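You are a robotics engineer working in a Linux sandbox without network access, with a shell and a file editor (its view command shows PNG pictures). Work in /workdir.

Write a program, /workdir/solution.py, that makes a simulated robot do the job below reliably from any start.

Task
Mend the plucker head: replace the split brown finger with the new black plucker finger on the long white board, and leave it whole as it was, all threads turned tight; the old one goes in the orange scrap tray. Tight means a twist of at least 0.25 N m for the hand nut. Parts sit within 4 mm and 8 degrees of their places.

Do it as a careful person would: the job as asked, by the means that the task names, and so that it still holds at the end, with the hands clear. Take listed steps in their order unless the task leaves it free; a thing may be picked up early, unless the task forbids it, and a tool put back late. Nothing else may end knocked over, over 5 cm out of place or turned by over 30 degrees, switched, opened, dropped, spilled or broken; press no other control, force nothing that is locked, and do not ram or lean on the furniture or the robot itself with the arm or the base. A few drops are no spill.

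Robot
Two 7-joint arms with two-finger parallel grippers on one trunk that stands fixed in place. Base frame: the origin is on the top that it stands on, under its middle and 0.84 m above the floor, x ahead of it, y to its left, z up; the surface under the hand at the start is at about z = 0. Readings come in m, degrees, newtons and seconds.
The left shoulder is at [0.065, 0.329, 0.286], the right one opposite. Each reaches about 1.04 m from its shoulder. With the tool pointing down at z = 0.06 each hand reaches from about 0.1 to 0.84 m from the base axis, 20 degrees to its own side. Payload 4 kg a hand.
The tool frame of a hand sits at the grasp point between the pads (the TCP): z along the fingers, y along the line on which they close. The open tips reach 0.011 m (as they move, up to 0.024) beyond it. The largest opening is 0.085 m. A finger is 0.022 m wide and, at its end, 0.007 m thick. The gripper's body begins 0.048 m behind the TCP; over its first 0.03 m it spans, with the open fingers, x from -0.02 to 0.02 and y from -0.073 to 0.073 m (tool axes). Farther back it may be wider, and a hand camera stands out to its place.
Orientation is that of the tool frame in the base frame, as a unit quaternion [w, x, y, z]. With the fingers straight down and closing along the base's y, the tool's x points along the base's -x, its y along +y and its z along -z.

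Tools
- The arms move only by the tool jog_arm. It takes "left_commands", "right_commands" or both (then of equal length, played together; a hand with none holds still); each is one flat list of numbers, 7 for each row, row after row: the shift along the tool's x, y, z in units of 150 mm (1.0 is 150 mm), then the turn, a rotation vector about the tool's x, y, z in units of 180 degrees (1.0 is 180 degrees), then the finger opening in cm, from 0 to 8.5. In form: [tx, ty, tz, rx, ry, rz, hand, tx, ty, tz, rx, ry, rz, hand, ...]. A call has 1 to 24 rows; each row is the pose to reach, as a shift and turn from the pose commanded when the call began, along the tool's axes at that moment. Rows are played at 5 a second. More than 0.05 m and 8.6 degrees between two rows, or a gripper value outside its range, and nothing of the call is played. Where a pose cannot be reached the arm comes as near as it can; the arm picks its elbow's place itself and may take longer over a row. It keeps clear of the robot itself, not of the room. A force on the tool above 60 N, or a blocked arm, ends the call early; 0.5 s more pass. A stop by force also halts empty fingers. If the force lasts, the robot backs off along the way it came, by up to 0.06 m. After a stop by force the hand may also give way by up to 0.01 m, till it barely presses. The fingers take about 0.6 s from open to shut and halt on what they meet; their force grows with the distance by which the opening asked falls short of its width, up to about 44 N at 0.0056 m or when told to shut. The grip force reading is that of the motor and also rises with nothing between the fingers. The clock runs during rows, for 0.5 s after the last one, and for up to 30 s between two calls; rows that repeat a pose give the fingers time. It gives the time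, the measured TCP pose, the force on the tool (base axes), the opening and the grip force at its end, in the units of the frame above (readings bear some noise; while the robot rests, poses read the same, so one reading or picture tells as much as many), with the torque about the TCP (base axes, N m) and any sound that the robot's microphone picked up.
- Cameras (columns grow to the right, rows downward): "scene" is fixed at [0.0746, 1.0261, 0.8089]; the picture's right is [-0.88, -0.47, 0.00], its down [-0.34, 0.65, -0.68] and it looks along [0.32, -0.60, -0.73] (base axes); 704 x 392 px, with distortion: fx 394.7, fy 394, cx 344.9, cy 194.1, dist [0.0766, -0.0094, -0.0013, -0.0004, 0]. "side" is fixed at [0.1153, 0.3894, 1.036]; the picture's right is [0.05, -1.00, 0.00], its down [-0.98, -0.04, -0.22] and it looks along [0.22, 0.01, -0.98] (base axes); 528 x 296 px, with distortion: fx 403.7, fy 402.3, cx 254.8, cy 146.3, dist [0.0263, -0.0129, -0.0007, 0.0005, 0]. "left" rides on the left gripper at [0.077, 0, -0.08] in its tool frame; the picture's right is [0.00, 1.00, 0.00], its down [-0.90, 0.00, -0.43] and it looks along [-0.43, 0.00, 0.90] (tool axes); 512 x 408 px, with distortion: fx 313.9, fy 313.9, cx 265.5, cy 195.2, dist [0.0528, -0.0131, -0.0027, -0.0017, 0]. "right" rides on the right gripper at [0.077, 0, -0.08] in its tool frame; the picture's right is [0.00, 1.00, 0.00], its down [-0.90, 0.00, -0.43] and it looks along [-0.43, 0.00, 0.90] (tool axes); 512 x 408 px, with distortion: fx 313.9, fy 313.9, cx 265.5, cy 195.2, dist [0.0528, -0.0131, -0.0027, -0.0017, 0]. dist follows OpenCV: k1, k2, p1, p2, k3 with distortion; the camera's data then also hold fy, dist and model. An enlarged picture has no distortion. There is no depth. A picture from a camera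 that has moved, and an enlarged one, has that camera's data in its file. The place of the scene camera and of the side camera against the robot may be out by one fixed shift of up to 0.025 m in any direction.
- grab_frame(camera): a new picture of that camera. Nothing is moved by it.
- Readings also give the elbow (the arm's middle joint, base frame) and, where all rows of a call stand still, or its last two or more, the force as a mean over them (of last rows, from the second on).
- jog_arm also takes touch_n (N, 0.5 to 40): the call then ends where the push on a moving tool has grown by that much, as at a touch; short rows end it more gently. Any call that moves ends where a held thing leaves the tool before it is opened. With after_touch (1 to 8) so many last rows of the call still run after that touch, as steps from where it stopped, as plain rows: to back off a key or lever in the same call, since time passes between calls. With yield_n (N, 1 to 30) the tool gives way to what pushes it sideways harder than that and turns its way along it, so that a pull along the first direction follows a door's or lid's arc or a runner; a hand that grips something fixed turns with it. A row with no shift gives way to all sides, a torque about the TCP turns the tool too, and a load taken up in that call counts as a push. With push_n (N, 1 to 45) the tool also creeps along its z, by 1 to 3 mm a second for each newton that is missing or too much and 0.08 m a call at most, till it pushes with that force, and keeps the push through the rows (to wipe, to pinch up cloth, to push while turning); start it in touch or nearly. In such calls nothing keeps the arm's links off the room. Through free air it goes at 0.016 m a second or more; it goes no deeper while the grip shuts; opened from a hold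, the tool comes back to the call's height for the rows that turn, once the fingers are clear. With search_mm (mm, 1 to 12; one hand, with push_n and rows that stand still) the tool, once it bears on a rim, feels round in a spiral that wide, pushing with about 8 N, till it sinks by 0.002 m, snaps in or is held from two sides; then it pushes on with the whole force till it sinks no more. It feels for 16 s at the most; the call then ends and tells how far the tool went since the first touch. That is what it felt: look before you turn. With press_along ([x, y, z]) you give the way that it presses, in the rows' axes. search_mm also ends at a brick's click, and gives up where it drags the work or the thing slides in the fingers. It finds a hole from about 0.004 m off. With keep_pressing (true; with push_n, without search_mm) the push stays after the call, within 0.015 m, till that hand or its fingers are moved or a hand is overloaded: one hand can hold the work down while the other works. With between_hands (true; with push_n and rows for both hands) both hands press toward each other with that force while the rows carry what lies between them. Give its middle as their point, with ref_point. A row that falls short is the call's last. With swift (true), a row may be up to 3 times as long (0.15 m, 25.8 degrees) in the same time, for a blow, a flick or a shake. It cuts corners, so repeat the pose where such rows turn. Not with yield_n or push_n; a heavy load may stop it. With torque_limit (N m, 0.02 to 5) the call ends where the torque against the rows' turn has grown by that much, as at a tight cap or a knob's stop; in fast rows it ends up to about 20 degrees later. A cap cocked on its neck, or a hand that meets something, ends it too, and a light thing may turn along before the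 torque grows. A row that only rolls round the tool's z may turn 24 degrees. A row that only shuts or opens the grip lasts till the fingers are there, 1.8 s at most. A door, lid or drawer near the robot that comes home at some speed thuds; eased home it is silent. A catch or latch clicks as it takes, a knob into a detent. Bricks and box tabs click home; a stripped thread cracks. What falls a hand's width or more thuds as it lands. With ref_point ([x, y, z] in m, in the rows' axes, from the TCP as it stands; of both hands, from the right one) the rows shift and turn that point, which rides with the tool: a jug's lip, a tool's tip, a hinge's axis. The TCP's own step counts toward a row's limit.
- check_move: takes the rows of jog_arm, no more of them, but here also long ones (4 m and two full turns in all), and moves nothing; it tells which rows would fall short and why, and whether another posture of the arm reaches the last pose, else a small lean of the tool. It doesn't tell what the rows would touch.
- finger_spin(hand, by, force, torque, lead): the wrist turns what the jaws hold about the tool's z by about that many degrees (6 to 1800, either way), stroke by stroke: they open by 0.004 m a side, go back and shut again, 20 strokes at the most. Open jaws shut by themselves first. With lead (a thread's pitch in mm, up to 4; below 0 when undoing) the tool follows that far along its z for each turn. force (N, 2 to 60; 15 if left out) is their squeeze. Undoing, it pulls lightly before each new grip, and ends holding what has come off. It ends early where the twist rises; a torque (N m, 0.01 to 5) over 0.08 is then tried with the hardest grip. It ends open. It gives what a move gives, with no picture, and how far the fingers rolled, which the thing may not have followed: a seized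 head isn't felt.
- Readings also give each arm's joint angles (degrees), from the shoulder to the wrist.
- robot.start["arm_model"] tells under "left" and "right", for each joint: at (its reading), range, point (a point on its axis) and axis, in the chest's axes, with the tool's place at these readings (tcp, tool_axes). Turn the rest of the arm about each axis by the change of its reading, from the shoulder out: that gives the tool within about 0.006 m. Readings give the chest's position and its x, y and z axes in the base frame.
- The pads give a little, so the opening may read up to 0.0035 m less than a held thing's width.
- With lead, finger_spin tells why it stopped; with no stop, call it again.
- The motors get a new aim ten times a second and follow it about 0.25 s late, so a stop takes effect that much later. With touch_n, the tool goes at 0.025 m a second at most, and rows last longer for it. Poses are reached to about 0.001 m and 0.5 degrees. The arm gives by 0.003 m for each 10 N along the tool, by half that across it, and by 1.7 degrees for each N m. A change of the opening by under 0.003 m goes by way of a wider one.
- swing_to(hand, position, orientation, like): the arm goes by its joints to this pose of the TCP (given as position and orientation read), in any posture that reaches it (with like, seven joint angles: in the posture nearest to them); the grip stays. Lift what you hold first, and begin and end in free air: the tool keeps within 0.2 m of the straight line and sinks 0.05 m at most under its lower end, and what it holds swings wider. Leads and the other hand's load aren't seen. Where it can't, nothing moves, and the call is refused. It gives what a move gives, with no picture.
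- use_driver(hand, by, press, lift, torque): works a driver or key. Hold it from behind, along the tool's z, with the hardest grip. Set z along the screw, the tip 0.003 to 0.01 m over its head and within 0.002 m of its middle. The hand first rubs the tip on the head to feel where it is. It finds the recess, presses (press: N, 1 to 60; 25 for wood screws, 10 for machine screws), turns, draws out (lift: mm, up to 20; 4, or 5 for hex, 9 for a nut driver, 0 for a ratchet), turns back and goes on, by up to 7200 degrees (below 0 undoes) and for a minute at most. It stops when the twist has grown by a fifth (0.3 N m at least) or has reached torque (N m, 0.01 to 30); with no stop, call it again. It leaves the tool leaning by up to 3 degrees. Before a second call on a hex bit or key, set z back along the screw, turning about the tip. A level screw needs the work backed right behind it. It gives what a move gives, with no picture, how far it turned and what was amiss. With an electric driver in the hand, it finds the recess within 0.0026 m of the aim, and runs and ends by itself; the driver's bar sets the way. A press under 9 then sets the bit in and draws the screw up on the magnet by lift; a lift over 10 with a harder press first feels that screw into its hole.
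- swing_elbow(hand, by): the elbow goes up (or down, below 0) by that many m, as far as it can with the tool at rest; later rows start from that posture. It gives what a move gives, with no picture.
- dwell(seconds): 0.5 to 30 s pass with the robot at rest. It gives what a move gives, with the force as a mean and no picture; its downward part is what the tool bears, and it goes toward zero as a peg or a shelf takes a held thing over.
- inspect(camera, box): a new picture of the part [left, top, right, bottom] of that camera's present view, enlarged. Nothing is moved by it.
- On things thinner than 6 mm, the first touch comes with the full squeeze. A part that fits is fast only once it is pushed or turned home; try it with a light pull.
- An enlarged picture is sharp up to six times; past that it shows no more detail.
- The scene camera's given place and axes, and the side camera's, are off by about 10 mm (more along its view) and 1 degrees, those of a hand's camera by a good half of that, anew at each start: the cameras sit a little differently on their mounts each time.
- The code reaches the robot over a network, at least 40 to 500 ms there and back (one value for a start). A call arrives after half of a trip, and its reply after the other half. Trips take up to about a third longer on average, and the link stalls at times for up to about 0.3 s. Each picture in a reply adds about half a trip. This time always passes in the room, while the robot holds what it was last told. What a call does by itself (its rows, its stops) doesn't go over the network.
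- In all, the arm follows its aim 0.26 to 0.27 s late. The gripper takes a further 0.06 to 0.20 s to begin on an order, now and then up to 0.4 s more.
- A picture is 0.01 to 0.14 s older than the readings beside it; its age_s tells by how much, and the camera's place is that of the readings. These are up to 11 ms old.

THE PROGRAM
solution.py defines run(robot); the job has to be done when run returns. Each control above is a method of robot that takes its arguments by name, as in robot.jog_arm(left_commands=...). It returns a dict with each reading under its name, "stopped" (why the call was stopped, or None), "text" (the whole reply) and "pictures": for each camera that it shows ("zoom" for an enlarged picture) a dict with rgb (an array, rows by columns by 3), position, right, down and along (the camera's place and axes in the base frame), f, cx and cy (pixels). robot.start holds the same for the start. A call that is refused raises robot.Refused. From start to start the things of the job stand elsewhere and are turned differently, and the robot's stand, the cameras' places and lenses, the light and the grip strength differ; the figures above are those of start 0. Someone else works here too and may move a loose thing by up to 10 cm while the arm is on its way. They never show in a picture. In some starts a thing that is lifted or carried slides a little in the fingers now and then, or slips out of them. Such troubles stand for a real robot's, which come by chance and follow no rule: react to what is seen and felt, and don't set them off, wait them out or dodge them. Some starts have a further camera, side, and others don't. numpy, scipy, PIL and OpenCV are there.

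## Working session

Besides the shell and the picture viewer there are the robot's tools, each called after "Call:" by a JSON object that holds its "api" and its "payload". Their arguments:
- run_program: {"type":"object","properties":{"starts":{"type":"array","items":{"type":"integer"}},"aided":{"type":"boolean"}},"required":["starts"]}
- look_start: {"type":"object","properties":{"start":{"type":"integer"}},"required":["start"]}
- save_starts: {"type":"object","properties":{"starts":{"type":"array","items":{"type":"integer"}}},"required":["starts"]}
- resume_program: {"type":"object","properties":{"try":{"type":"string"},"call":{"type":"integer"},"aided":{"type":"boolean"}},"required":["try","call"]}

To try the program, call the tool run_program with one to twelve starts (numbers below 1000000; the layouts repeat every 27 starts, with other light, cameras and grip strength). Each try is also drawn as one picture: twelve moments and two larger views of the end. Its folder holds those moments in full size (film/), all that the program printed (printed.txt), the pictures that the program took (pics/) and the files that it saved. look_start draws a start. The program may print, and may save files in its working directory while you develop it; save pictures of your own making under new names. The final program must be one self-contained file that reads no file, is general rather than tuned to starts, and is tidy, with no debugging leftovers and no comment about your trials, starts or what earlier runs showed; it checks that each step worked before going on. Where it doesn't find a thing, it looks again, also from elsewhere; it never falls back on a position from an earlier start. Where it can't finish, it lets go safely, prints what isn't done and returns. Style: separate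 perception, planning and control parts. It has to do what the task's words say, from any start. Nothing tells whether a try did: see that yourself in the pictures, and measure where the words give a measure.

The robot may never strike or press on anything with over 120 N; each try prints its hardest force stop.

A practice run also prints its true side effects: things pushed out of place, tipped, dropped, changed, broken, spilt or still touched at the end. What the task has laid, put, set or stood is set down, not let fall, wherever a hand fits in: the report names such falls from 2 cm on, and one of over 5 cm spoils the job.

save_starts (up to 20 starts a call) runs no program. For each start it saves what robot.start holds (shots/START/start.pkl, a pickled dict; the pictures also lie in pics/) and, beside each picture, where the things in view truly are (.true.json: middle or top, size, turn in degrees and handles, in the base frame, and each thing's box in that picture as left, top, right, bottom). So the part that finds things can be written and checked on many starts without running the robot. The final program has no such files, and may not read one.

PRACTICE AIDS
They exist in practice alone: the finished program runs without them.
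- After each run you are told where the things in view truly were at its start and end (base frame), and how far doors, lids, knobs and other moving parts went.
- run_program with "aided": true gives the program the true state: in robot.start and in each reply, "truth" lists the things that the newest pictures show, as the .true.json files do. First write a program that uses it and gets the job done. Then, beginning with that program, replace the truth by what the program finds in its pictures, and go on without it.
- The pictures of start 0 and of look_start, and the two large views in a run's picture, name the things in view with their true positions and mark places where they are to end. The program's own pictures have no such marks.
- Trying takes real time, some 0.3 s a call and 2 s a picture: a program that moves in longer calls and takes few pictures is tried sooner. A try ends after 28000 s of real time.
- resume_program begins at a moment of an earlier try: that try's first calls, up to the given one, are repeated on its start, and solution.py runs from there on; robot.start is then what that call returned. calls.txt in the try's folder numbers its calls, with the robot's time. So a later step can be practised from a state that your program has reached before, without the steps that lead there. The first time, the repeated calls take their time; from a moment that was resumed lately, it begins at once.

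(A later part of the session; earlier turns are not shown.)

Call:
{"api": "run_program", "payload": {"starts": [76,65,72,56,57,58,60,62,63,64,66,67], "aided": true}}

```text
start 76: the program ran to its end; ended at 950 s after 367 calls; force stops 1, the hardest at 60 N; side effects: none; picture: runs/019_start76/film.png
truly, at the start (base frame, m): black plucker finger middle [0.396, 0.267, 0.064], turned -90.0 degrees; black plucker finger middle [0.433, 0.304, 0.064], turned -90.0 degrees; black plucker finger middle [0.433, 0.356, 0.064], turned -90.0 degrees; black plucker finger middle [0.396, 0.393, 0.064], turned -90.0 degrees; black plucker finger middle [0.344, 0.393, 0.064], turned -90.0 degrees; black plucker finger middle [0.218, 0.397, 0.049], turned -52.0 degrees; black plucker finger middle [0.307, 0.304, 0.064], turned -90.0 degrees; black plucker finger middle [0.344, 0.267, 0.064], turned -90.0 degrees; finger plate middle [0.37, 0.33, 0.069], turned -90.0 degrees; hand nut middle [0.37, 0.33, 0.1], turned -90.0 degrees; split brown finger middle [0.307, 0.356, 0.064], turned -90.0 degrees; plucker scrap top [0.34, 0.77, 0.018], turned -90.0 degrees; spray bottle trigger middle [0.613, 0.07, 0.225], turned to -0.0 degrees (shut 0.0, open 20.0); measuring jug middle [0.51, -0.07, 0.073], turned -90.0 degrees; lid middle [0.66, -0.1, 0.228], turned -90.0 degrees; spray bottle middle [0.65, 0.07, 0.135], turned 0.0 degrees
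truly, at the end (base frame, m): black plucker finger middle [0.396, 0.267, 0.063], turned -90.0 degrees; black plucker finger middle [0.433, 0.304, 0.063], turned -90.0 degrees; black plucker finger middle [0.433, 0.356, 0.063], turned -90.0 degrees; black plucker finger middle [0.396, 0.393, 0.063], turned -90.0 degrees; black plucker finger middle [0.344, 0.393, 0.063], turned -90.0 degrees; black plucker finger middle [0.308, 0.356, 0.063], turned -41.0 degrees; black plucker finger middle [0.307, 0.304, 0.063], turned -90.0 degrees; black plucker finger middle [0.344, 0.267, 0.063], turned -90.0 degrees; finger plate middle [0.371, 0.33, 0.069], turned -90.0 degrees; hand nut middle [0.37, 0.33, 0.1], turned 55.0 degrees; split brown finger middle [0.389, 0.708, 0.053], turned 47.0 degrees; plucker scrap top [0.34, 0.77, 0.018], turned -90.0 degrees; plucker hub middle [0.37, 0.33, 0.061], turned -90.0 degrees; long white board middle [0.33, 0.47, 0.014], turned -90.0 degrees; steel pan middle [0.32, -0.27, 0.05], turned -90.0 degrees; plucker head leaflet middle [0.606, 0.398, 0.133], turned -91.0 degrees
truly, parts that move: spray bottle trigger turns from 0 (shut) to 20 (open) degrees: -0 at the start, -0 to -0 on the way, -0 at the end
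Putting the hand nut aside.
Putting the finger plate aside.
Putting the split finger in its place.
Putting the split finger in its place.
Putting the split finger in its place.
Putting the new finger in its place.
Putting the finger plate in its place.
Putting the hand nut in its place.
The plucker head is mended.

start 65: the program ran to its end; ended at 1062 s after 378 calls; force stops 0; side effects: none; picture: runs/019_start65/film.png
truly, at the start (base frame, m): black plucker finger middle [0.396, 0.267, 0.064], turned -90.0 degrees; black plucker finger middle [0.433, 0.304, 0.064], turned -90.0 degrees; black plucker finger middle [0.433, 0.356, 0.064], turned -90.0 degrees; black plucker finger middle [0.396, 0.393, 0.064], turned -90.0 degrees; black plucker finger middle [0.344, 0.393, 0.064], turned -90.0 degrees; black plucker finger middle [0.537, 0.167, 0.01], turned -99.0 degrees; black plucker finger middle [0.307, 0.304, 0.064], turned -90.0 degrees; black plucker finger middle [0.344, 0.267, 0.064], turned -90.0 degrees; finger plate middle [0.37, 0.33, 0.069], turned -90.0 degrees; hand nut middle [0.37, 0.33, 0.1], turned -90.0 degrees; split brown finger middle [0.307, 0.356, 0.064], turned -90.0 degrees; plucker scrap top [0.34, 0.77, 0.018], turned -90.0 degrees; spray bottle trigger middle [0.613, 0.07, 0.225], turned to -0.0 degrees (shut 0.0, open 20.0); measuring jug middle [0.51, -0.07, 0.073], turned -90.0 degrees; spice jar middle [0.58, 0.37, 0.54], turned -90.0 degrees; spray bottle middle [0.65, 0.07, 0.135], turned 0.0 degrees
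truly, at the end (base frame, m): black plucker finger middle [0.396, 0.267, 0.063], turned -90.0 degrees; black plucker finger middle [0.433, 0.304, 0.064], turned -90.0 degrees; black plucker finger middle [0.433, 0.356, 0.063], turned -90.0 degrees; black plucker finger middle [0.396, 0.393, 0.063], turned -90.0 degrees; black plucker finger middle [0.344, 0.393, 0.063], turned -90.0 degrees; black plucker finger middle [0.307, 0.356, 0.063], turned -166.0 degrees; black plucker finger middle [0.307, 0.304, 0.063], turned -90.0 degrees; black plucker finger middle [0.344, 0.267, 0.063], turned -90.0 degrees; finger plate middle [0.371, 0.331, 0.069], turned -90.0 degrees; hand nut middle [0.37, 0.33, 0.1], turned 66.0 degrees; split brown finger middle [0.329, 0.761, 0.029], turned -61.0 degrees; plucker scrap top [0.34, 0.77, 0.018], turned -90.0 degrees; plucker hub middle [0.37, 0.33, 0.061], turned -90.0 degrees; long white board middle [0.33, 0.47, 0.014], turned -90.0 degrees; steel pan middle [0.32, -0.27, 0.05], turned -90.0 degrees; tomato middle [0.27, -0.27, 0.029], turned 80.0 degrees
truly, parts that move: spray bottle trigger turns from 0 (shut) to 20 (open) degrees: -0 at the start, -0 to -0 on the way, -0 at the end
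Putting the new finger aside.
Putting the new finger aside.
Putting the hand nut aside.
Putting the finger plate aside.
Putting the split finger in its place.
Putting the new finger in its place.
Putting the finger plate in its place.
Putting the hand nut in its place.
The plucker head is mended.

start 72: the program ran to its end; ended at 1014 s after 384 calls; force stops 0; side effects: none; picture: runs/019_start72/film.png
truly, at the start (base frame, m): black plucker finger middle [0.396, 0.267, 0.064], turned -90.0 degrees; black plucker finger middle [0.433, 0.304, 0.064], turned -90.0 degrees; black plucker finger middle [0.433, 0.356, 0.064], turned -90.0 degrees; black plucker finger middle [0.396, 0.393, 0.064], turned -90.0 degrees; black plucker finger middle [0.344, 0.393, 0.064], turned -90.0 degrees; black plucker finger middle [0.538, 0.183, 0.011], turned -159.0 degrees; black plucker finger middle [0.307, 0.304, 0.064], turned -90.0 degrees; black plucker finger middle [0.344, 0.267, 0.064], turned -90.0 degrees; finger plate middle [0.37, 0.33, 0.069], turned -90.0 degrees; hand nut middle [0.37, 0.33, 0.1], turned -90.0 degrees; split brown finger middle [0.307, 0.356, 0.064], turned -90.0 degrees; plucker scrap top [0.34, 0.77, 0.018], turned -90.0 degrees; food box middle [0.58, 0.0, 0.52], turned -90.0 degrees; spray bottle trigger middle [0.613, 0.07, 0.225], turned to -0.0 degrees (shut 0.0, open 20.0); lid middle [0.58, 0.0, 0.549], turned -90.0 degrees; spice jar middle [0.58, 0.37, 0.54], turned -90.0 degrees
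truly, at the end (base frame, m): black plucker finger middle [0.396, 0.267, 0.063], turned -90.0 degrees; black plucker finger middle [0.433, 0.304, 0.063], turned -90.0 degrees; black plucker finger middle [0.433, 0.356, 0.063], turned -90.0 degrees; black plucker finger middle [0.396, 0.393, 0.063], turned -90.0 degrees; black plucker finger middle [0.344, 0.393, 0.063], turned -90.0 degrees; black plucker finger middle [0.307, 0.357, 0.063], turned -133.0 degrees; black plucker finger middle [0.307, 0.304, 0.063], turned -90.0 degrees; black plucker finger middle [0.344, 0.267, 0.063], turned -90.0 degrees; finger plate middle [0.37, 0.33, 0.069], turned -90.0 degrees; hand nut middle [0.37, 0.33, 0.1], turned 48.0 degrees; split brown finger middle [0.33, 0.763, 0.029], turned -60.0 degrees; plucker scrap top [0.341, 0.771, 0.018], turned -90.0 degrees; plucker hub middle [0.37, 0.33, 0.061], turned -90.0 degrees; long white board middle [0.33, 0.47, 0.014], turned -90.0 degrees; plucker head leaflet middle [0.612, 0.425, 0.133], turned -88.0 degrees; steel pan middle [0.32, -0.27, 0.05], turned -90.0 degrees
truly, parts that move: spray bottle trigger turns from 0 (shut) to 20 (open) degrees: -0 at the start, -0 to -0 on the way, -0 at the end
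Putting the new finger aside.
Putting the new finger aside.
Putting the hand nut aside.
Putting the finger plate aside.
Putting the split finger in its place.
Putting the new finger in its place.
Putting the finger plate in its place.
Putting the hand nut in its place.
The plucker head is mended.

start 56: the program ran to its end; ended at 859 s after 289 calls; force stops 0; side effects: none; picture: runs/019_start56/film.png
truly, at the start (base frame, m): black plucker finger middle [0.396, 0.267, 0.064], turned -90.0 degrees; black plucker finger middle [0.433, 0.304, 0.064], turned -90.0 degrees; black plucker finger middle [0.433, 0.356, 0.064], turned -90.0 degrees; black plucker finger middle [0.396, 0.393, 0.064], turned -90.0 degrees; black plucker finger middle [0.344, 0.393, 0.064], turned -90.0 degrees; black plucker finger middle [0.299, 0.181, 0.049], turned 40.0 degrees; black plucker finger middle [0.307, 0.304, 0.064], turned -90.0 degrees; black plucker finger middle [0.344, 0.267, 0.064], turned -90.0 degrees; finger plate middle [0.37, 0.33, 0.069], turned -90.0 degrees; hand nut middle [0.37, 0.33, 0.1], turned -90.0 degrees; split brown finger middle [0.307, 0.356, 0.064], turned -90.0 degrees; plucker scrap top [0.34, 0.77, 0.018], turned -90.0 degrees; food box middle [0.58, 0.0, 0.52], turned -90.0 degrees; spray bottle trigger middle [0.613, 0.07, 0.225], turned to -0.0 degrees (shut 0.0, open 20.0); spice jar middle [0.58, 0.37, 0.54], turned -90.0 degrees; lid middle [0.58, 0.37, 0.585], turned -90.0 degrees
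truly, at the end (base frame, m): black plucker finger middle [0.396, 0.267, 0.063], turned -90.0 degrees; black plucker finger middle [0.433, 0.304, 0.063], turned -90.0 degrees; black plucker finger middle [0.433, 0.356, 0.063], turned -90.0 degrees; black plucker finger middle [0.396, 0.393, 0.063], turned -90.0 degrees; black plucker finger middle [0.344, 0.393, 0.063], turned -90.0 degrees; black plucker finger middle [0.308, 0.356, 0.063], turned 83.0 degrees; black plucker finger middle [0.307, 0.304, 0.063], turned -90.0 degrees; black plucker finger middle [0.344, 0.267, 0.063], turned -90.0 degrees; finger plate middle [0.37, 0.331, 0.069], turned -90.0 degrees; hand nut middle [0.37, 0.33, 0.1], turned 82.0 degrees; split brown finger middle [0.33, 0.758, 0.029], turned -60.0 degrees; plucker scrap top [0.34, 0.77, 0.018], turned -90.0 degrees; plucker hub middle [0.37, 0.33, 0.061], turned -90.0 degrees; long white board middle [0.33, 0.47, 0.014], turned -90.0 degrees; plucker head leaflet middle [0.597, 0.415, 0.133], turned -91.0 degrees; steel pan middle [0.32, -0.27, 0.05], turned -90.0 degrees
truly, parts that move: spray bottle trigger turns from 0 (shut) to 20 (open) degrees: -0 at the start, -0 to -0 on the way, -0 at the end
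Putting the hand nut aside.
Putting the finger plate aside.
Putting the split finger in its place.
Putting the new finger in its place.
Putting the finger plate in its place.
Putting the hand nut in its place.
The plucker head is mended.

start 57: the program ran to its end; ended at 815 s after 286 calls; force stops 0; side effects: none; picture: runs/019_start57/film.png
truly, at the start (base frame, m): black plucker finger middle [0.396, 0.267, 0.064], turned -90.0 degrees; black plucker finger middle [0.433, 0.304, 0.064], turned -90.0 degrees; black plucker finger middle [0.433, 0.356, 0.064], turned -90.0 degrees; black plucker finger middle [0.396, 0.393, 0.064], turned -90.0 degrees; black plucker finger middle [0.344, 0.393, 0.064], turned -90.0 degrees; black plucker finger middle [0.414, 0.153, 0.049], turned 100.0 degrees; black plucker finger middle [0.307, 0.304, 0.064], turned -90.0 degrees; black plucker finger middle [0.344, 0.267, 0.064], turned -90.0 degrees; finger plate middle [0.37, 0.33, 0.069], turned -90.0 degrees; hand nut middle [0.37, 0.33, 0.1], turned -90.0 degrees; split brown finger middle [0.307, 0.356, 0.064], turned -90.0 degrees; plucker scrap top [0.34, 0.77, 0.018], turned -90.0 degrees; spray bottle trigger middle [0.613, 0.07, 0.225], turned to -0.0 degrees (shut 0.0, open 20.0); measuring jug middle [0.51, -0.07, 0.073], turned -90.0 degrees; food box middle [0.58, 0.0, 0.52], turned -90.0 degrees; spice jar middle [0.58, 0.37, 0.54], turned -90.0 degrees
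truly, at the end (base frame, m): black plucker finger middle [0.396, 0.267, 0.063], turned -90.0 degrees; black plucker finger middle [0.433, 0.304, 0.063], turned -90.0 degrees; black plucker finger middle [0.433, 0.356, 0.063], turned -90.0 degrees; black plucker finger middle [0.396, 0.393, 0.063], turned -90.0 degrees; black plucker finger middle [0.344, 0.393, 0.063], turned -90.0 degrees; black plucker finger middle [0.308, 0.356, 0.063], turned -102.0 degrees; black plucker finger middle [0.307, 0.304, 0.063], turned -90.0 degrees; black plucker finger middle [0.344, 0.267, 0.063], turned -90.0 degrees; finger plate middle [0.371, 0.329, 0.069], turned -91.0 degrees; hand nut middle [0.37, 0.33, 0.1], turned 55.0 degrees; split brown finger middle [0.331, 0.76, 0.029], turned -60.0 degrees; plucker scrap top [0.341, 0.771, 0.018], turned -90.0 degrees; plucker hub middle [0.37, 0.33, 0.061], turned -90.0 degrees; long white board middle [0.33, 0.47, 0.014], turned -90.0 degrees; steel pan middle [0.32, -0.27, 0.05], turned -90.0 degrees; tomato middle [0.27, -0.27, 0.029], turned 80.0 degrees
truly, parts that move: spray bottle trigger turns from 0 (shut) to 20 (open) degrees: -0 at the start, -0 to -0 on the way, -0 at the end
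Putting the hand nut aside.
Putting the finger plate aside.
Putting the split finger in its place.
Putting the new finger in its place.
Putting the finger plate in its place.
Putting the hand nut in its place.
The plucker head is mended.

start 58: the program ran to its end; ended at 856 s after 295 calls; force stops 0; side effects: none; picture: runs/019_start58/film.png
truly, at the start (base frame, m): black plucker finger middle [0.396, 0.267, 0.064], turned -90.0 degrees; black plucker finger middle [0.433, 0.304, 0.064], turned -90.0 degrees; black plucker finger middle [0.433, 0.356, 0.064], turned -90.0 degrees; black plucker finger middle [0.396, 0.393, 0.064], turned -90.0 degrees; black plucker finger middle [0.344, 0.393, 0.064], turned -90.0 degrees; black plucker finger middle [0.463, 0.184, 0.049], turned -96.0 degrees; black plucker finger middle [0.307, 0.304, 0.064], turned -90.0 degrees; black plucker finger middle [0.344, 0.267, 0.064], turned -90.0 degrees; finger plate middle [0.37, 0.33, 0.069], turned -90.0 degrees; hand nut middle [0.37, 0.33, 0.1], turned -90.0 degrees; split brown finger middle [0.307, 0.356, 0.064], turned -90.0 degrees; plucker scrap top [0.34, 0.77, 0.018], turned -90.0 degrees; spray bottle trigger middle [0.613, 0.07, 0.225], turned to -0.0 degrees (shut 0.0, open 20.0); measuring jug middle [0.51, -0.07, 0.073], turned -90.0 degrees; spice jar middle [0.58, 0.37, 0.54], turned -90.0 degrees; lid middle [0.66, -0.1, 0.228], turned -90.0 degrees
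truly, at the end (base frame, m): black plucker finger middle [0.396, 0.267, 0.063], turned -90.0 degrees; black plucker finger middle [0.433, 0.304, 0.064], turned -91.0 degrees; black plucker finger middle [0.433, 0.356, 0.063], turned -93.0 degrees; black plucker finger middle [0.397, 0.393, 0.063], turned -92.0 degrees; black plucker finger middle [0.344, 0.393, 0.063], turned -90.0 degrees; black plucker finger middle [0.307, 0.356, 0.063], turned 138.0 degrees; black plucker finger middle [0.307, 0.304, 0.063], turned -90.0 degrees; black plucker finger middle [0.344, 0.267, 0.064], turned -90.0 degrees; finger plate middle [0.369, 0.33, 0.069], turned -90.0 degrees; hand nut middle [0.37, 0.33, 0.1], turned 57.0 degrees; split brown finger middle [0.33, 0.76, 0.029], turned -60.0 degrees; plucker scrap top [0.341, 0.77, 0.018], turned -90.0 degrees; plucker hub middle [0.37, 0.33, 0.061], turned -90.0 degrees; long white board middle [0.33, 0.47, 0.014], turned -90.0 degrees; steel pan middle [0.32, -0.27, 0.05], turned -90.0 degrees; tomato middle [0.27, -0.27, 0.029], turned 80.0 degrees
truly, parts that move: spray bottle trigger turns from 0 (shut) to 20 (open) degrees: -0 at the start, -0 to -0 on the way, -0 at the end
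Putting the hand nut aside.
Putting the finger plate aside.
Putting the split finger in its place.
Putting the new finger in its place.
Putting the finger plate in its place.
Putting the hand nut in its place.
The plucker head is mended.

start 60: the program ran to its end; ended at 883 s after 289 calls; force stops 0; side effects: none; picture: runs/019_start60/film.png
truly, at the start (base frame, m): black plucker finger middle [0.396, 0.267, 0.064], turned -90.0 degrees; black plucker finger middle [0.433, 0.304, 0.064], turned -90.0 degrees; black plucker finger middle [0.433, 0.356, 0.064], turned -90.0 degrees; black plucker finger middle [0.396, 0.393, 0.064], turned -90.0 degrees; black plucker finger middle [0.344, 0.393, 0.064], turned -90.0 degrees; black plucker finger middle [0.299, 0.185, 0.049], turned 93.0 degrees; black plucker finger middle [0.307, 0.304, 0.064], turned -90.0 degrees; black plucker finger middle [0.344, 0.267, 0.064], turned -90.0 degrees; finger plate middle [0.37, 0.33, 0.069], turned -90.0 degrees; hand nut middle [0.37, 0.33, 0.1], turned -90.0 degrees; split brown finger middle [0.307, 0.356, 0.064], turned -90.0 degrees; plucker scrap top [0.34, 0.77, 0.018], turned -90.0 degrees; spray bottle trigger middle [0.613, 0.07, 0.225], turned to -0.0 degrees (shut 0.0, open 20.0); spice jar middle [0.58, 0.37, 0.54], turned -90.0 degrees; spice jar middle [0.58, 0.27, 0.54], turned -90.0 degrees; food box middle [0.58, 0.0, 0.52], turned -90.0 degrees
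truly, at the end (base frame, m): black plucker finger middle [0.396, 0.267, 0.063], turned -90.0 degrees; black plucker finger middle [0.433, 0.304, 0.063], turned -90.0 degrees; black plucker finger middle [0.433, 0.356, 0.063], turned -90.0 degrees; black plucker finger middle [0.396, 0.393, 0.063], turned -90.0 degrees; black plucker finger middle [0.344, 0.393, 0.063], turned -90.0 degrees; black plucker finger middle [0.307, 0.357, 0.063], turned 119.0 degrees; black plucker finger middle [0.307, 0.304, 0.063], turned -90.0 degrees; black plucker finger middle [0.344, 0.267, 0.063], turned -90.0 degrees; finger plate middle [0.37, 0.331, 0.069], turned -90.0 degrees; hand nut middle [0.37, 0.33, 0.1], turned 50.0 degrees; split brown finger middle [0.331, 0.763, 0.029], turned -59.0 degrees; plucker scrap top [0.341, 0.77, 0.018], turned -90.0 degrees; plucker hub middle [0.37, 0.33, 0.061], turned -90.0 degrees; long white board middle [0.33, 0.47, 0.014], turned -90.0 degrees; plucker head leaflet middle [0.601, 0.384, 0.133], turned -90.0 degrees; steel pan middle [0.32, -0.27, 0.05], turned -90.0 degrees
truly, parts that move: spray bottle trigger turns from 0 (shut) to 20 (open) degrees: -0 at the start, -0 to -0 on the way, -0 at the end
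Putting the hand nut aside.
Putting the finger plate aside.
Putting the split finger in its place.
Putting the new finger in its place.
Putting the finger plate in its place.
Putting the hand nut in its place.
The plucker head is mended.

start 62: the program ran to its end; ended at 892 s after 297 calls; force stops 0; side effects: none; picture: runs/019_start62/film.png
truly, at the start (base frame, m): black plucker finger middle [0.396, 0.267, 0.064], turned -90.0 degrees; black plucker finger middle [0.433, 0.304, 0.064], turned -90.0 degrees; black plucker finger middle [0.433, 0.356, 0.064], turned -90.0 degrees; black plucker finger middle [0.396, 0.393, 0.064], turned -90.0 degrees; black plucker finger middle [0.344, 0.393, 0.064], turned -90.0 degrees; black plucker finger middle [0.42, 0.096, 0.049], turned -18.0 degrees; black plucker finger middle [0.307, 0.304, 0.064], turned -90.0 degrees; black plucker finger middle [0.344, 0.267, 0.064], turned -90.0 degrees; finger plate middle [0.37, 0.33, 0.069], turned -90.0 degrees; hand nut middle [0.37, 0.33, 0.1], turned -90.0 degrees; split brown finger middle [0.307, 0.356, 0.064], turned -90.0 degrees; plucker scrap top [0.34, 0.77, 0.018], turned -90.0 degrees; measuring jug middle [0.51, -0.07, 0.073], turned -90.0 degrees; long white board middle [0.33, 0.47, 0.014], turned -90.0 degrees; food box middle [0.58, 0.0, 0.52], turned -90.0 degrees; plucker hub middle [0.37, 0.33, 0.061], turned -90.0 degrees
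truly, at the end (base frame, m): black plucker finger middle [0.395, 0.269, 0.063], turned -90.0 degrees; black plucker finger middle [0.432, 0.306, 0.063], turned -90.0 degrees; black plucker finger middle [0.431, 0.358, 0.063], turned -90.0 degrees; black plucker finger middle [0.395, 0.395, 0.063], turned -90.0 degrees; black plucker finger middle [0.343, 0.395, 0.063], turned -90.0 degrees; black plucker finger middle [0.306, 0.358, 0.063], turned 155.0 degrees; black plucker finger middle [0.306, 0.306, 0.063], turned -90.0 degrees; black plucker finger middle [0.343, 0.269, 0.063], turned -90.0 degrees; finger plate middle [0.369, 0.333, 0.069], turned -90.0 degrees; hand nut middle [0.369, 0.332, 0.1], turned 47.0 degrees; split brown finger middle [0.329, 0.761, 0.029], turned -61.0 degrees; plucker scrap top [0.341, 0.771, 0.018], turned -90.0 degrees; plucker hub middle [0.369, 0.332, 0.061], turned -90.0 degrees; long white board middle [0.33, 0.47, 0.014], turned -90.0 degrees; steel pan middle [0.32, -0.27, 0.05], turned -90.0 degrees; plucker head leaflet middle [0.596, 0.426, 0.133], turned -91.0 degrees
Putting the hand nut aside.
Putting the finger plate aside.
Putting the split finger in its place.
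Putting the new finger in its place.
Putting the finger plate in its place.
Putting the hand nut in its place.
The plucker head is mended.

start 63: the program ran to its end; ended at 841 s after 288 calls; force stops 0; side effects: none; picture: runs/019_start63/film.png
truly, at the start (base frame, m): black plucker finger middle [0.396, 0.267, 0.064], turned -90.0 degrees; black plucker finger middle [0.433, 0.304, 0.064], turned -90.0 degrees; black plucker finger middle [0.433, 0.356, 0.064], turned -90.0 degrees; black plucker finger middle [0.396, 0.393, 0.064], turned -90.0 degrees; black plucker finger middle [0.344, 0.393, 0.064], turned -90.0 degrees; black plucker finger middle [0.286, 0.132, 0.049], turned -159.0 degrees; black plucker finger middle [0.307, 0.304, 0.064], turned -90.0 degrees; black plucker finger middle [0.344, 0.267, 0.064], turned -90.0 degrees; finger plate middle [0.37, 0.33, 0.069], turned -90.0 degrees; hand nut middle [0.37, 0.33, 0.1], turned -90.0 degrees; split brown finger middle [0.307, 0.356, 0.064], turned -90.0 degrees; plucker scrap top [0.34, 0.77, 0.018], turned -90.0 degrees; spray bottle trigger middle [0.613, 0.07, 0.225], turned to -0.0 degrees (shut 0.0, open 20.0); spice jar middle [0.58, 0.37, 0.54], turned -90.0 degrees; measuring jug middle [0.51, -0.07, 0.073], turned -90.0 degrees; lid middle [0.58, 0.37, 0.585], turned -90.0 degrees
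truly, at the end (base frame, m): black plucker finger middle [0.396, 0.267, 0.063], turned -90.0 degrees; black plucker finger middle [0.433, 0.304, 0.063], turned -90.0 degrees; black plucker finger middle [0.433, 0.356, 0.063], turned -90.0 degrees; black plucker finger middle [0.396, 0.393, 0.063], turned -90.0 degrees; black plucker finger middle [0.344, 0.393, 0.063], turned -90.0 degrees; black plucker finger middle [0.308, 0.356, 0.063], turned -110.0 degrees; black plucker finger middle [0.307, 0.304, 0.063], turned -90.0 degrees; black plucker finger middle [0.344, 0.267, 0.063], turned -90.0 degrees; finger plate middle [0.369, 0.331, 0.069], turned -90.0 degrees; hand nut middle [0.37, 0.33, 0.1], turned 36.0 degrees; split brown finger middle [0.329, 0.758, 0.029], turned -61.0 degrees; plucker scrap top [0.34, 0.77, 0.018], turned -90.0 degrees; plucker hub middle [0.37, 0.33, 0.061], turned -90.0 degrees; long white board middle [0.33, 0.47, 0.014], turned -90.0 degrees; steel pan middle [0.32, -0.27, 0.05], turned -90.0 degrees; plucker head leaflet middle [0.602, 0.415, 0.133], turned -89.0 degrees
truly, parts that move: spray bottle trigger turns from 0 (shut) to 20 (open) degrees: -0 at the start, -0 to -0 on the way, -0 at the end
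Putting the hand nut aside.
Putting the finger plate aside.
Putting the split finger in its place.
Putting the new finger in its place.
Putting the finger plate in its place.
Putting the hand nut in its place.
The plucker head is mended.

start 64: the program ran to its end; ended at 890 s after 304 calls; force stops 0; side effects: none; picture: runs/019_start64/film.png
truly, at the start (base frame, m): black plucker finger middle [0.396, 0.267, 0.064], turned -90.0 degrees; black plucker finger middle [0.433, 0.304, 0.064], turned -90.0 degrees; black plucker finger middle [0.433, 0.356, 0.064], turned -90.0 degrees; black plucker finger middle [0.396, 0.393, 0.064], turned -90.0 degrees; black plucker finger middle [0.344, 0.393, 0.064], turned -90.0 degrees; black plucker finger middle [0.432, 0.136, 0.049], turned -125.0 degrees; black plucker finger middle [0.307, 0.304, 0.064], turned -90.0 degrees; black plucker finger middle [0.344, 0.267, 0.064], turned -90.0 degrees; finger plate middle [0.37, 0.33, 0.069], turned -90.0 degrees; hand nut middle [0.37, 0.33, 0.1], turned -90.0 degrees; split brown finger middle [0.307, 0.356, 0.064], turned -90.0 degrees; plucker scrap top [0.34, 0.77, 0.018], turned -90.0 degrees; spray bottle trigger middle [0.613, 0.07, 0.225], turned to -0.0 degrees (shut 0.0, open 20.0); spice jar middle [0.58, 0.37, 0.54], turned -90.0 degrees; measuring jug middle [0.51, -0.07, 0.073], turned -90.0 degrees; food box middle [0.58, 0.0, 0.52], turned -90.0 degrees
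truly, at the end (base frame, m): black plucker finger middle [0.395, 0.267, 0.063], turned -90.0 degrees; black plucker finger middle [0.432, 0.304, 0.064], turned -90.0 degrees; black plucker finger middle [0.432, 0.356, 0.063], turned -90.0 degrees; black plucker finger middle [0.396, 0.393, 0.063], turned -90.0 degrees; black plucker finger middle [0.344, 0.393, 0.063], turned -90.0 degrees; black plucker finger middle [0.307, 0.356, 0.063], turned 61.0 degrees; black plucker finger middle [0.307, 0.304, 0.063], turned -90.0 degrees; black plucker finger middle [0.343, 0.267, 0.064], turned -90.0 degrees; finger plate middle [0.369, 0.33, 0.069], turned -91.0 degrees; hand nut middle [0.369, 0.33, 0.1], turned 48.0 degrees; split brown finger middle [0.328, 0.761, 0.029], turned -61.0 degrees; plucker scrap top [0.34, 0.77, 0.018], turned -90.0 degrees; plucker hub middle [0.369, 0.33, 0.061], turned -90.0 degrees; long white board middle [0.33, 0.47, 0.014], turned -90.0 degrees; plucker head leaflet middle [0.6, 0.398, 0.133], turned -88.0 degrees; steel pan middle [0.32, -0.27, 0.05], turned -90.0 degrees
truly, parts that move: spray bottle trigger turns from 0 (shut) to 20 (open) degrees: -0 at the start, -0 to -0 on the way, -0 at the end
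Putting the hand nut aside.
Putting the finger plate aside.
Putting the split finger in its place.
Putting the new finger in its place.
Putting the finger plate in its place.
Putting the hand nut in its place.
The plucker head is mended.

start 66: the program ran to its end; ended at 987 s after 316 calls; force stops 0; side effects: none; picture: runs/019_start66/film.png
truly, at the start (base frame, m): black plucker finger middle [0.396, 0.267, 0.064], turned -90.0 degrees; black plucker finger middle [0.433, 0.304, 0.064], turned -90.0 degrees; black plucker finger middle [0.433, 0.356, 0.064], turned -90.0 degrees; black plucker finger middle [0.396, 0.393, 0.064], turned -90.0 degrees; black plucker finger middle [0.344, 0.393, 0.064], turned -90.0 degrees; black plucker finger middle [0.451, 0.172, 0.049], turned -131.0 degrees; black plucker finger middle [0.307, 0.304, 0.064], turned -90.0 degrees; black plucker finger middle [0.344, 0.267, 0.064], turned -90.0 degrees; finger plate middle [0.37, 0.33, 0.069], turned -90.0 degrees; hand nut middle [0.37, 0.33, 0.1], turned -90.0 degrees; split brown finger middle [0.307, 0.356, 0.064], turned -90.0 degrees; plucker scrap top [0.34, 0.77, 0.018], turned -90.0 degrees; food box middle [0.58, 0.0, 0.52], turned -90.0 degrees; spray bottle trigger middle [0.613, 0.07, 0.225], turned to -0.0 degrees (shut 0.0, open 20.0); lid middle [0.58, 0.0, 0.549], turned -90.0 degrees; spice jar middle [0.58, 0.37, 0.54], turned -90.0 degrees
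truly, at the end (base frame, m): black plucker finger middle [0.396, 0.267, 0.063], turned -90.0 degrees; black plucker finger middle [0.433, 0.304, 0.063], turned -91.0 degrees; black plucker finger middle [0.433, 0.356, 0.063], turned -88.0 degrees; black plucker finger middle [0.397, 0.393, 0.063], turned -88.0 degrees; black plucker finger middle [0.345, 0.393, 0.063], turned -89.0 degrees; black plucker finger middle [0.308, 0.357, 0.063], turned 87.0 degrees; black plucker finger middle [0.307, 0.305, 0.063], turned -89.0 degrees; black plucker finger middle [0.344, 0.268, 0.063], turned -90.0 degrees; finger plate middle [0.37, 0.33, 0.069], turned -92.0 degrees; hand nut middle [0.37, 0.33, 0.1], turned -115.0 degrees; split brown finger middle [0.332, 0.763, 0.029], turned -60.0 degrees; plucker scrap top [0.341, 0.771, 0.018], turned -90.0 degrees; plucker hub middle [0.37, 0.33, 0.061], turned -90.0 degrees; long white board middle [0.33, 0.47, 0.014], turned -90.0 degrees; plucker head leaflet middle [0.599, 0.434, 0.133], turned -91.0 degrees; steel pan middle [0.32, -0.27, 0.05], turned -90.0 degrees
truly, parts that move: spray bottle trigger turns from 0 (shut) to 20 (open) degrees: -0 at the start, -0 to -0 on the way, -0 at the end
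Putting the hand nut aside.
Setback: the hand nut slipped out of the jaws.
Putting the finger plate aside.
Putting the split finger in its place.
Putting the new finger in its place.
Putting the finger plate in its place.
Putting the hand nut in its place.
Putting the hand nut in its place.
The plucker head is mended.

start 67: the program ran to its end; ended at 870 s after 300 calls; force stops 0; side effects: none; picture: runs/019_start67/film.png
truly, at the start (base frame, m): black plucker finger middle [0.396, 0.267, 0.064], turned -90.0 degrees; black plucker finger middle [0.433, 0.304, 0.064], turned -90.0 degrees; black plucker finger middle [0.433, 0.356, 0.064], turned -90.0 degrees; black plucker finger middle [0.396, 0.393, 0.064], turned -90.0 degrees; black plucker finger middle [0.344, 0.393, 0.064], turned -90.0 degrees; black plucker finger middle [0.299, 0.165, 0.049], turned 98.0 degrees; black plucker finger middle [0.307, 0.304, 0.064], turned -90.0 degrees; black plucker finger middle [0.344, 0.267, 0.064], turned -90.0 degrees; finger plate middle [0.37, 0.33, 0.069], turned -90.0 degrees; hand nut middle [0.37, 0.33, 0.1], turned -90.0 degrees; split brown finger middle [0.307, 0.356, 0.064], turned -90.0 degrees; plucker scrap top [0.34, 0.77, 0.018], turned -90.0 degrees; food box middle [0.58, 0.0, 0.52], turned -90.0 degrees; spray bottle trigger middle [0.613, 0.07, 0.225], turned to -0.0 degrees (shut 0.0, open 20.0); plucker hub middle [0.37, 0.33, 0.061], turned -90.0 degrees; measuring jug middle [0.51, -0.07, 0.073], turned -90.0 degrees
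truly, at the end (base frame, m): black plucker finger middle [0.396, 0.267, 0.063], turned -90.0 degrees; black plucker finger middle [0.433, 0.304, 0.063], turned -90.0 degrees; black plucker finger middle [0.433, 0.356, 0.063], turned -90.0 degrees; black plucker finger middle [0.396, 0.393, 0.063], turned -90.0 degrees; black plucker finger middle [0.344, 0.393, 0.063], turned -90.0 degrees; black plucker finger middle [0.308, 0.356, 0.063], turned 139.0 degrees; black plucker finger middle [0.307, 0.304, 0.063], turned -90.0 degrees; black plucker finger middle [0.344, 0.267, 0.063], turned -90.0 degrees; finger plate middle [0.37, 0.329, 0.069], turned -90.0 degrees; hand nut middle [0.37, 0.33, 0.1], turned 48.0 degrees; split brown finger middle [0.33, 0.759, 0.029], turned -61.0 degrees; plucker scrap top [0.34, 0.77, 0.018], turned -90.0 degrees; plucker hub middle [0.37, 0.33, 0.061], turned -90.0 degrees; long white board middle [0.33, 0.47, 0.014], turned -90.0 degrees; plucker head leaflet middle [0.613, 0.426, 0.133], turned -90.0 degrees; steel pan middle [0.32, -0.27, 0.05], turned -90.0 degrees
truly, parts that move: spray bottle trigger turns from 0 (shut) to 20 (open) degrees: -0 at the start, -0 to -0 on the way, -0 at the end
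Putting the hand nut aside.
Putting the finger plate aside.
Putting the split finger in its place.
Putting the new finger in its place.
Putting the finger plate in its place.
Putting the hand nut in its place.
The plucker head is mended.
```

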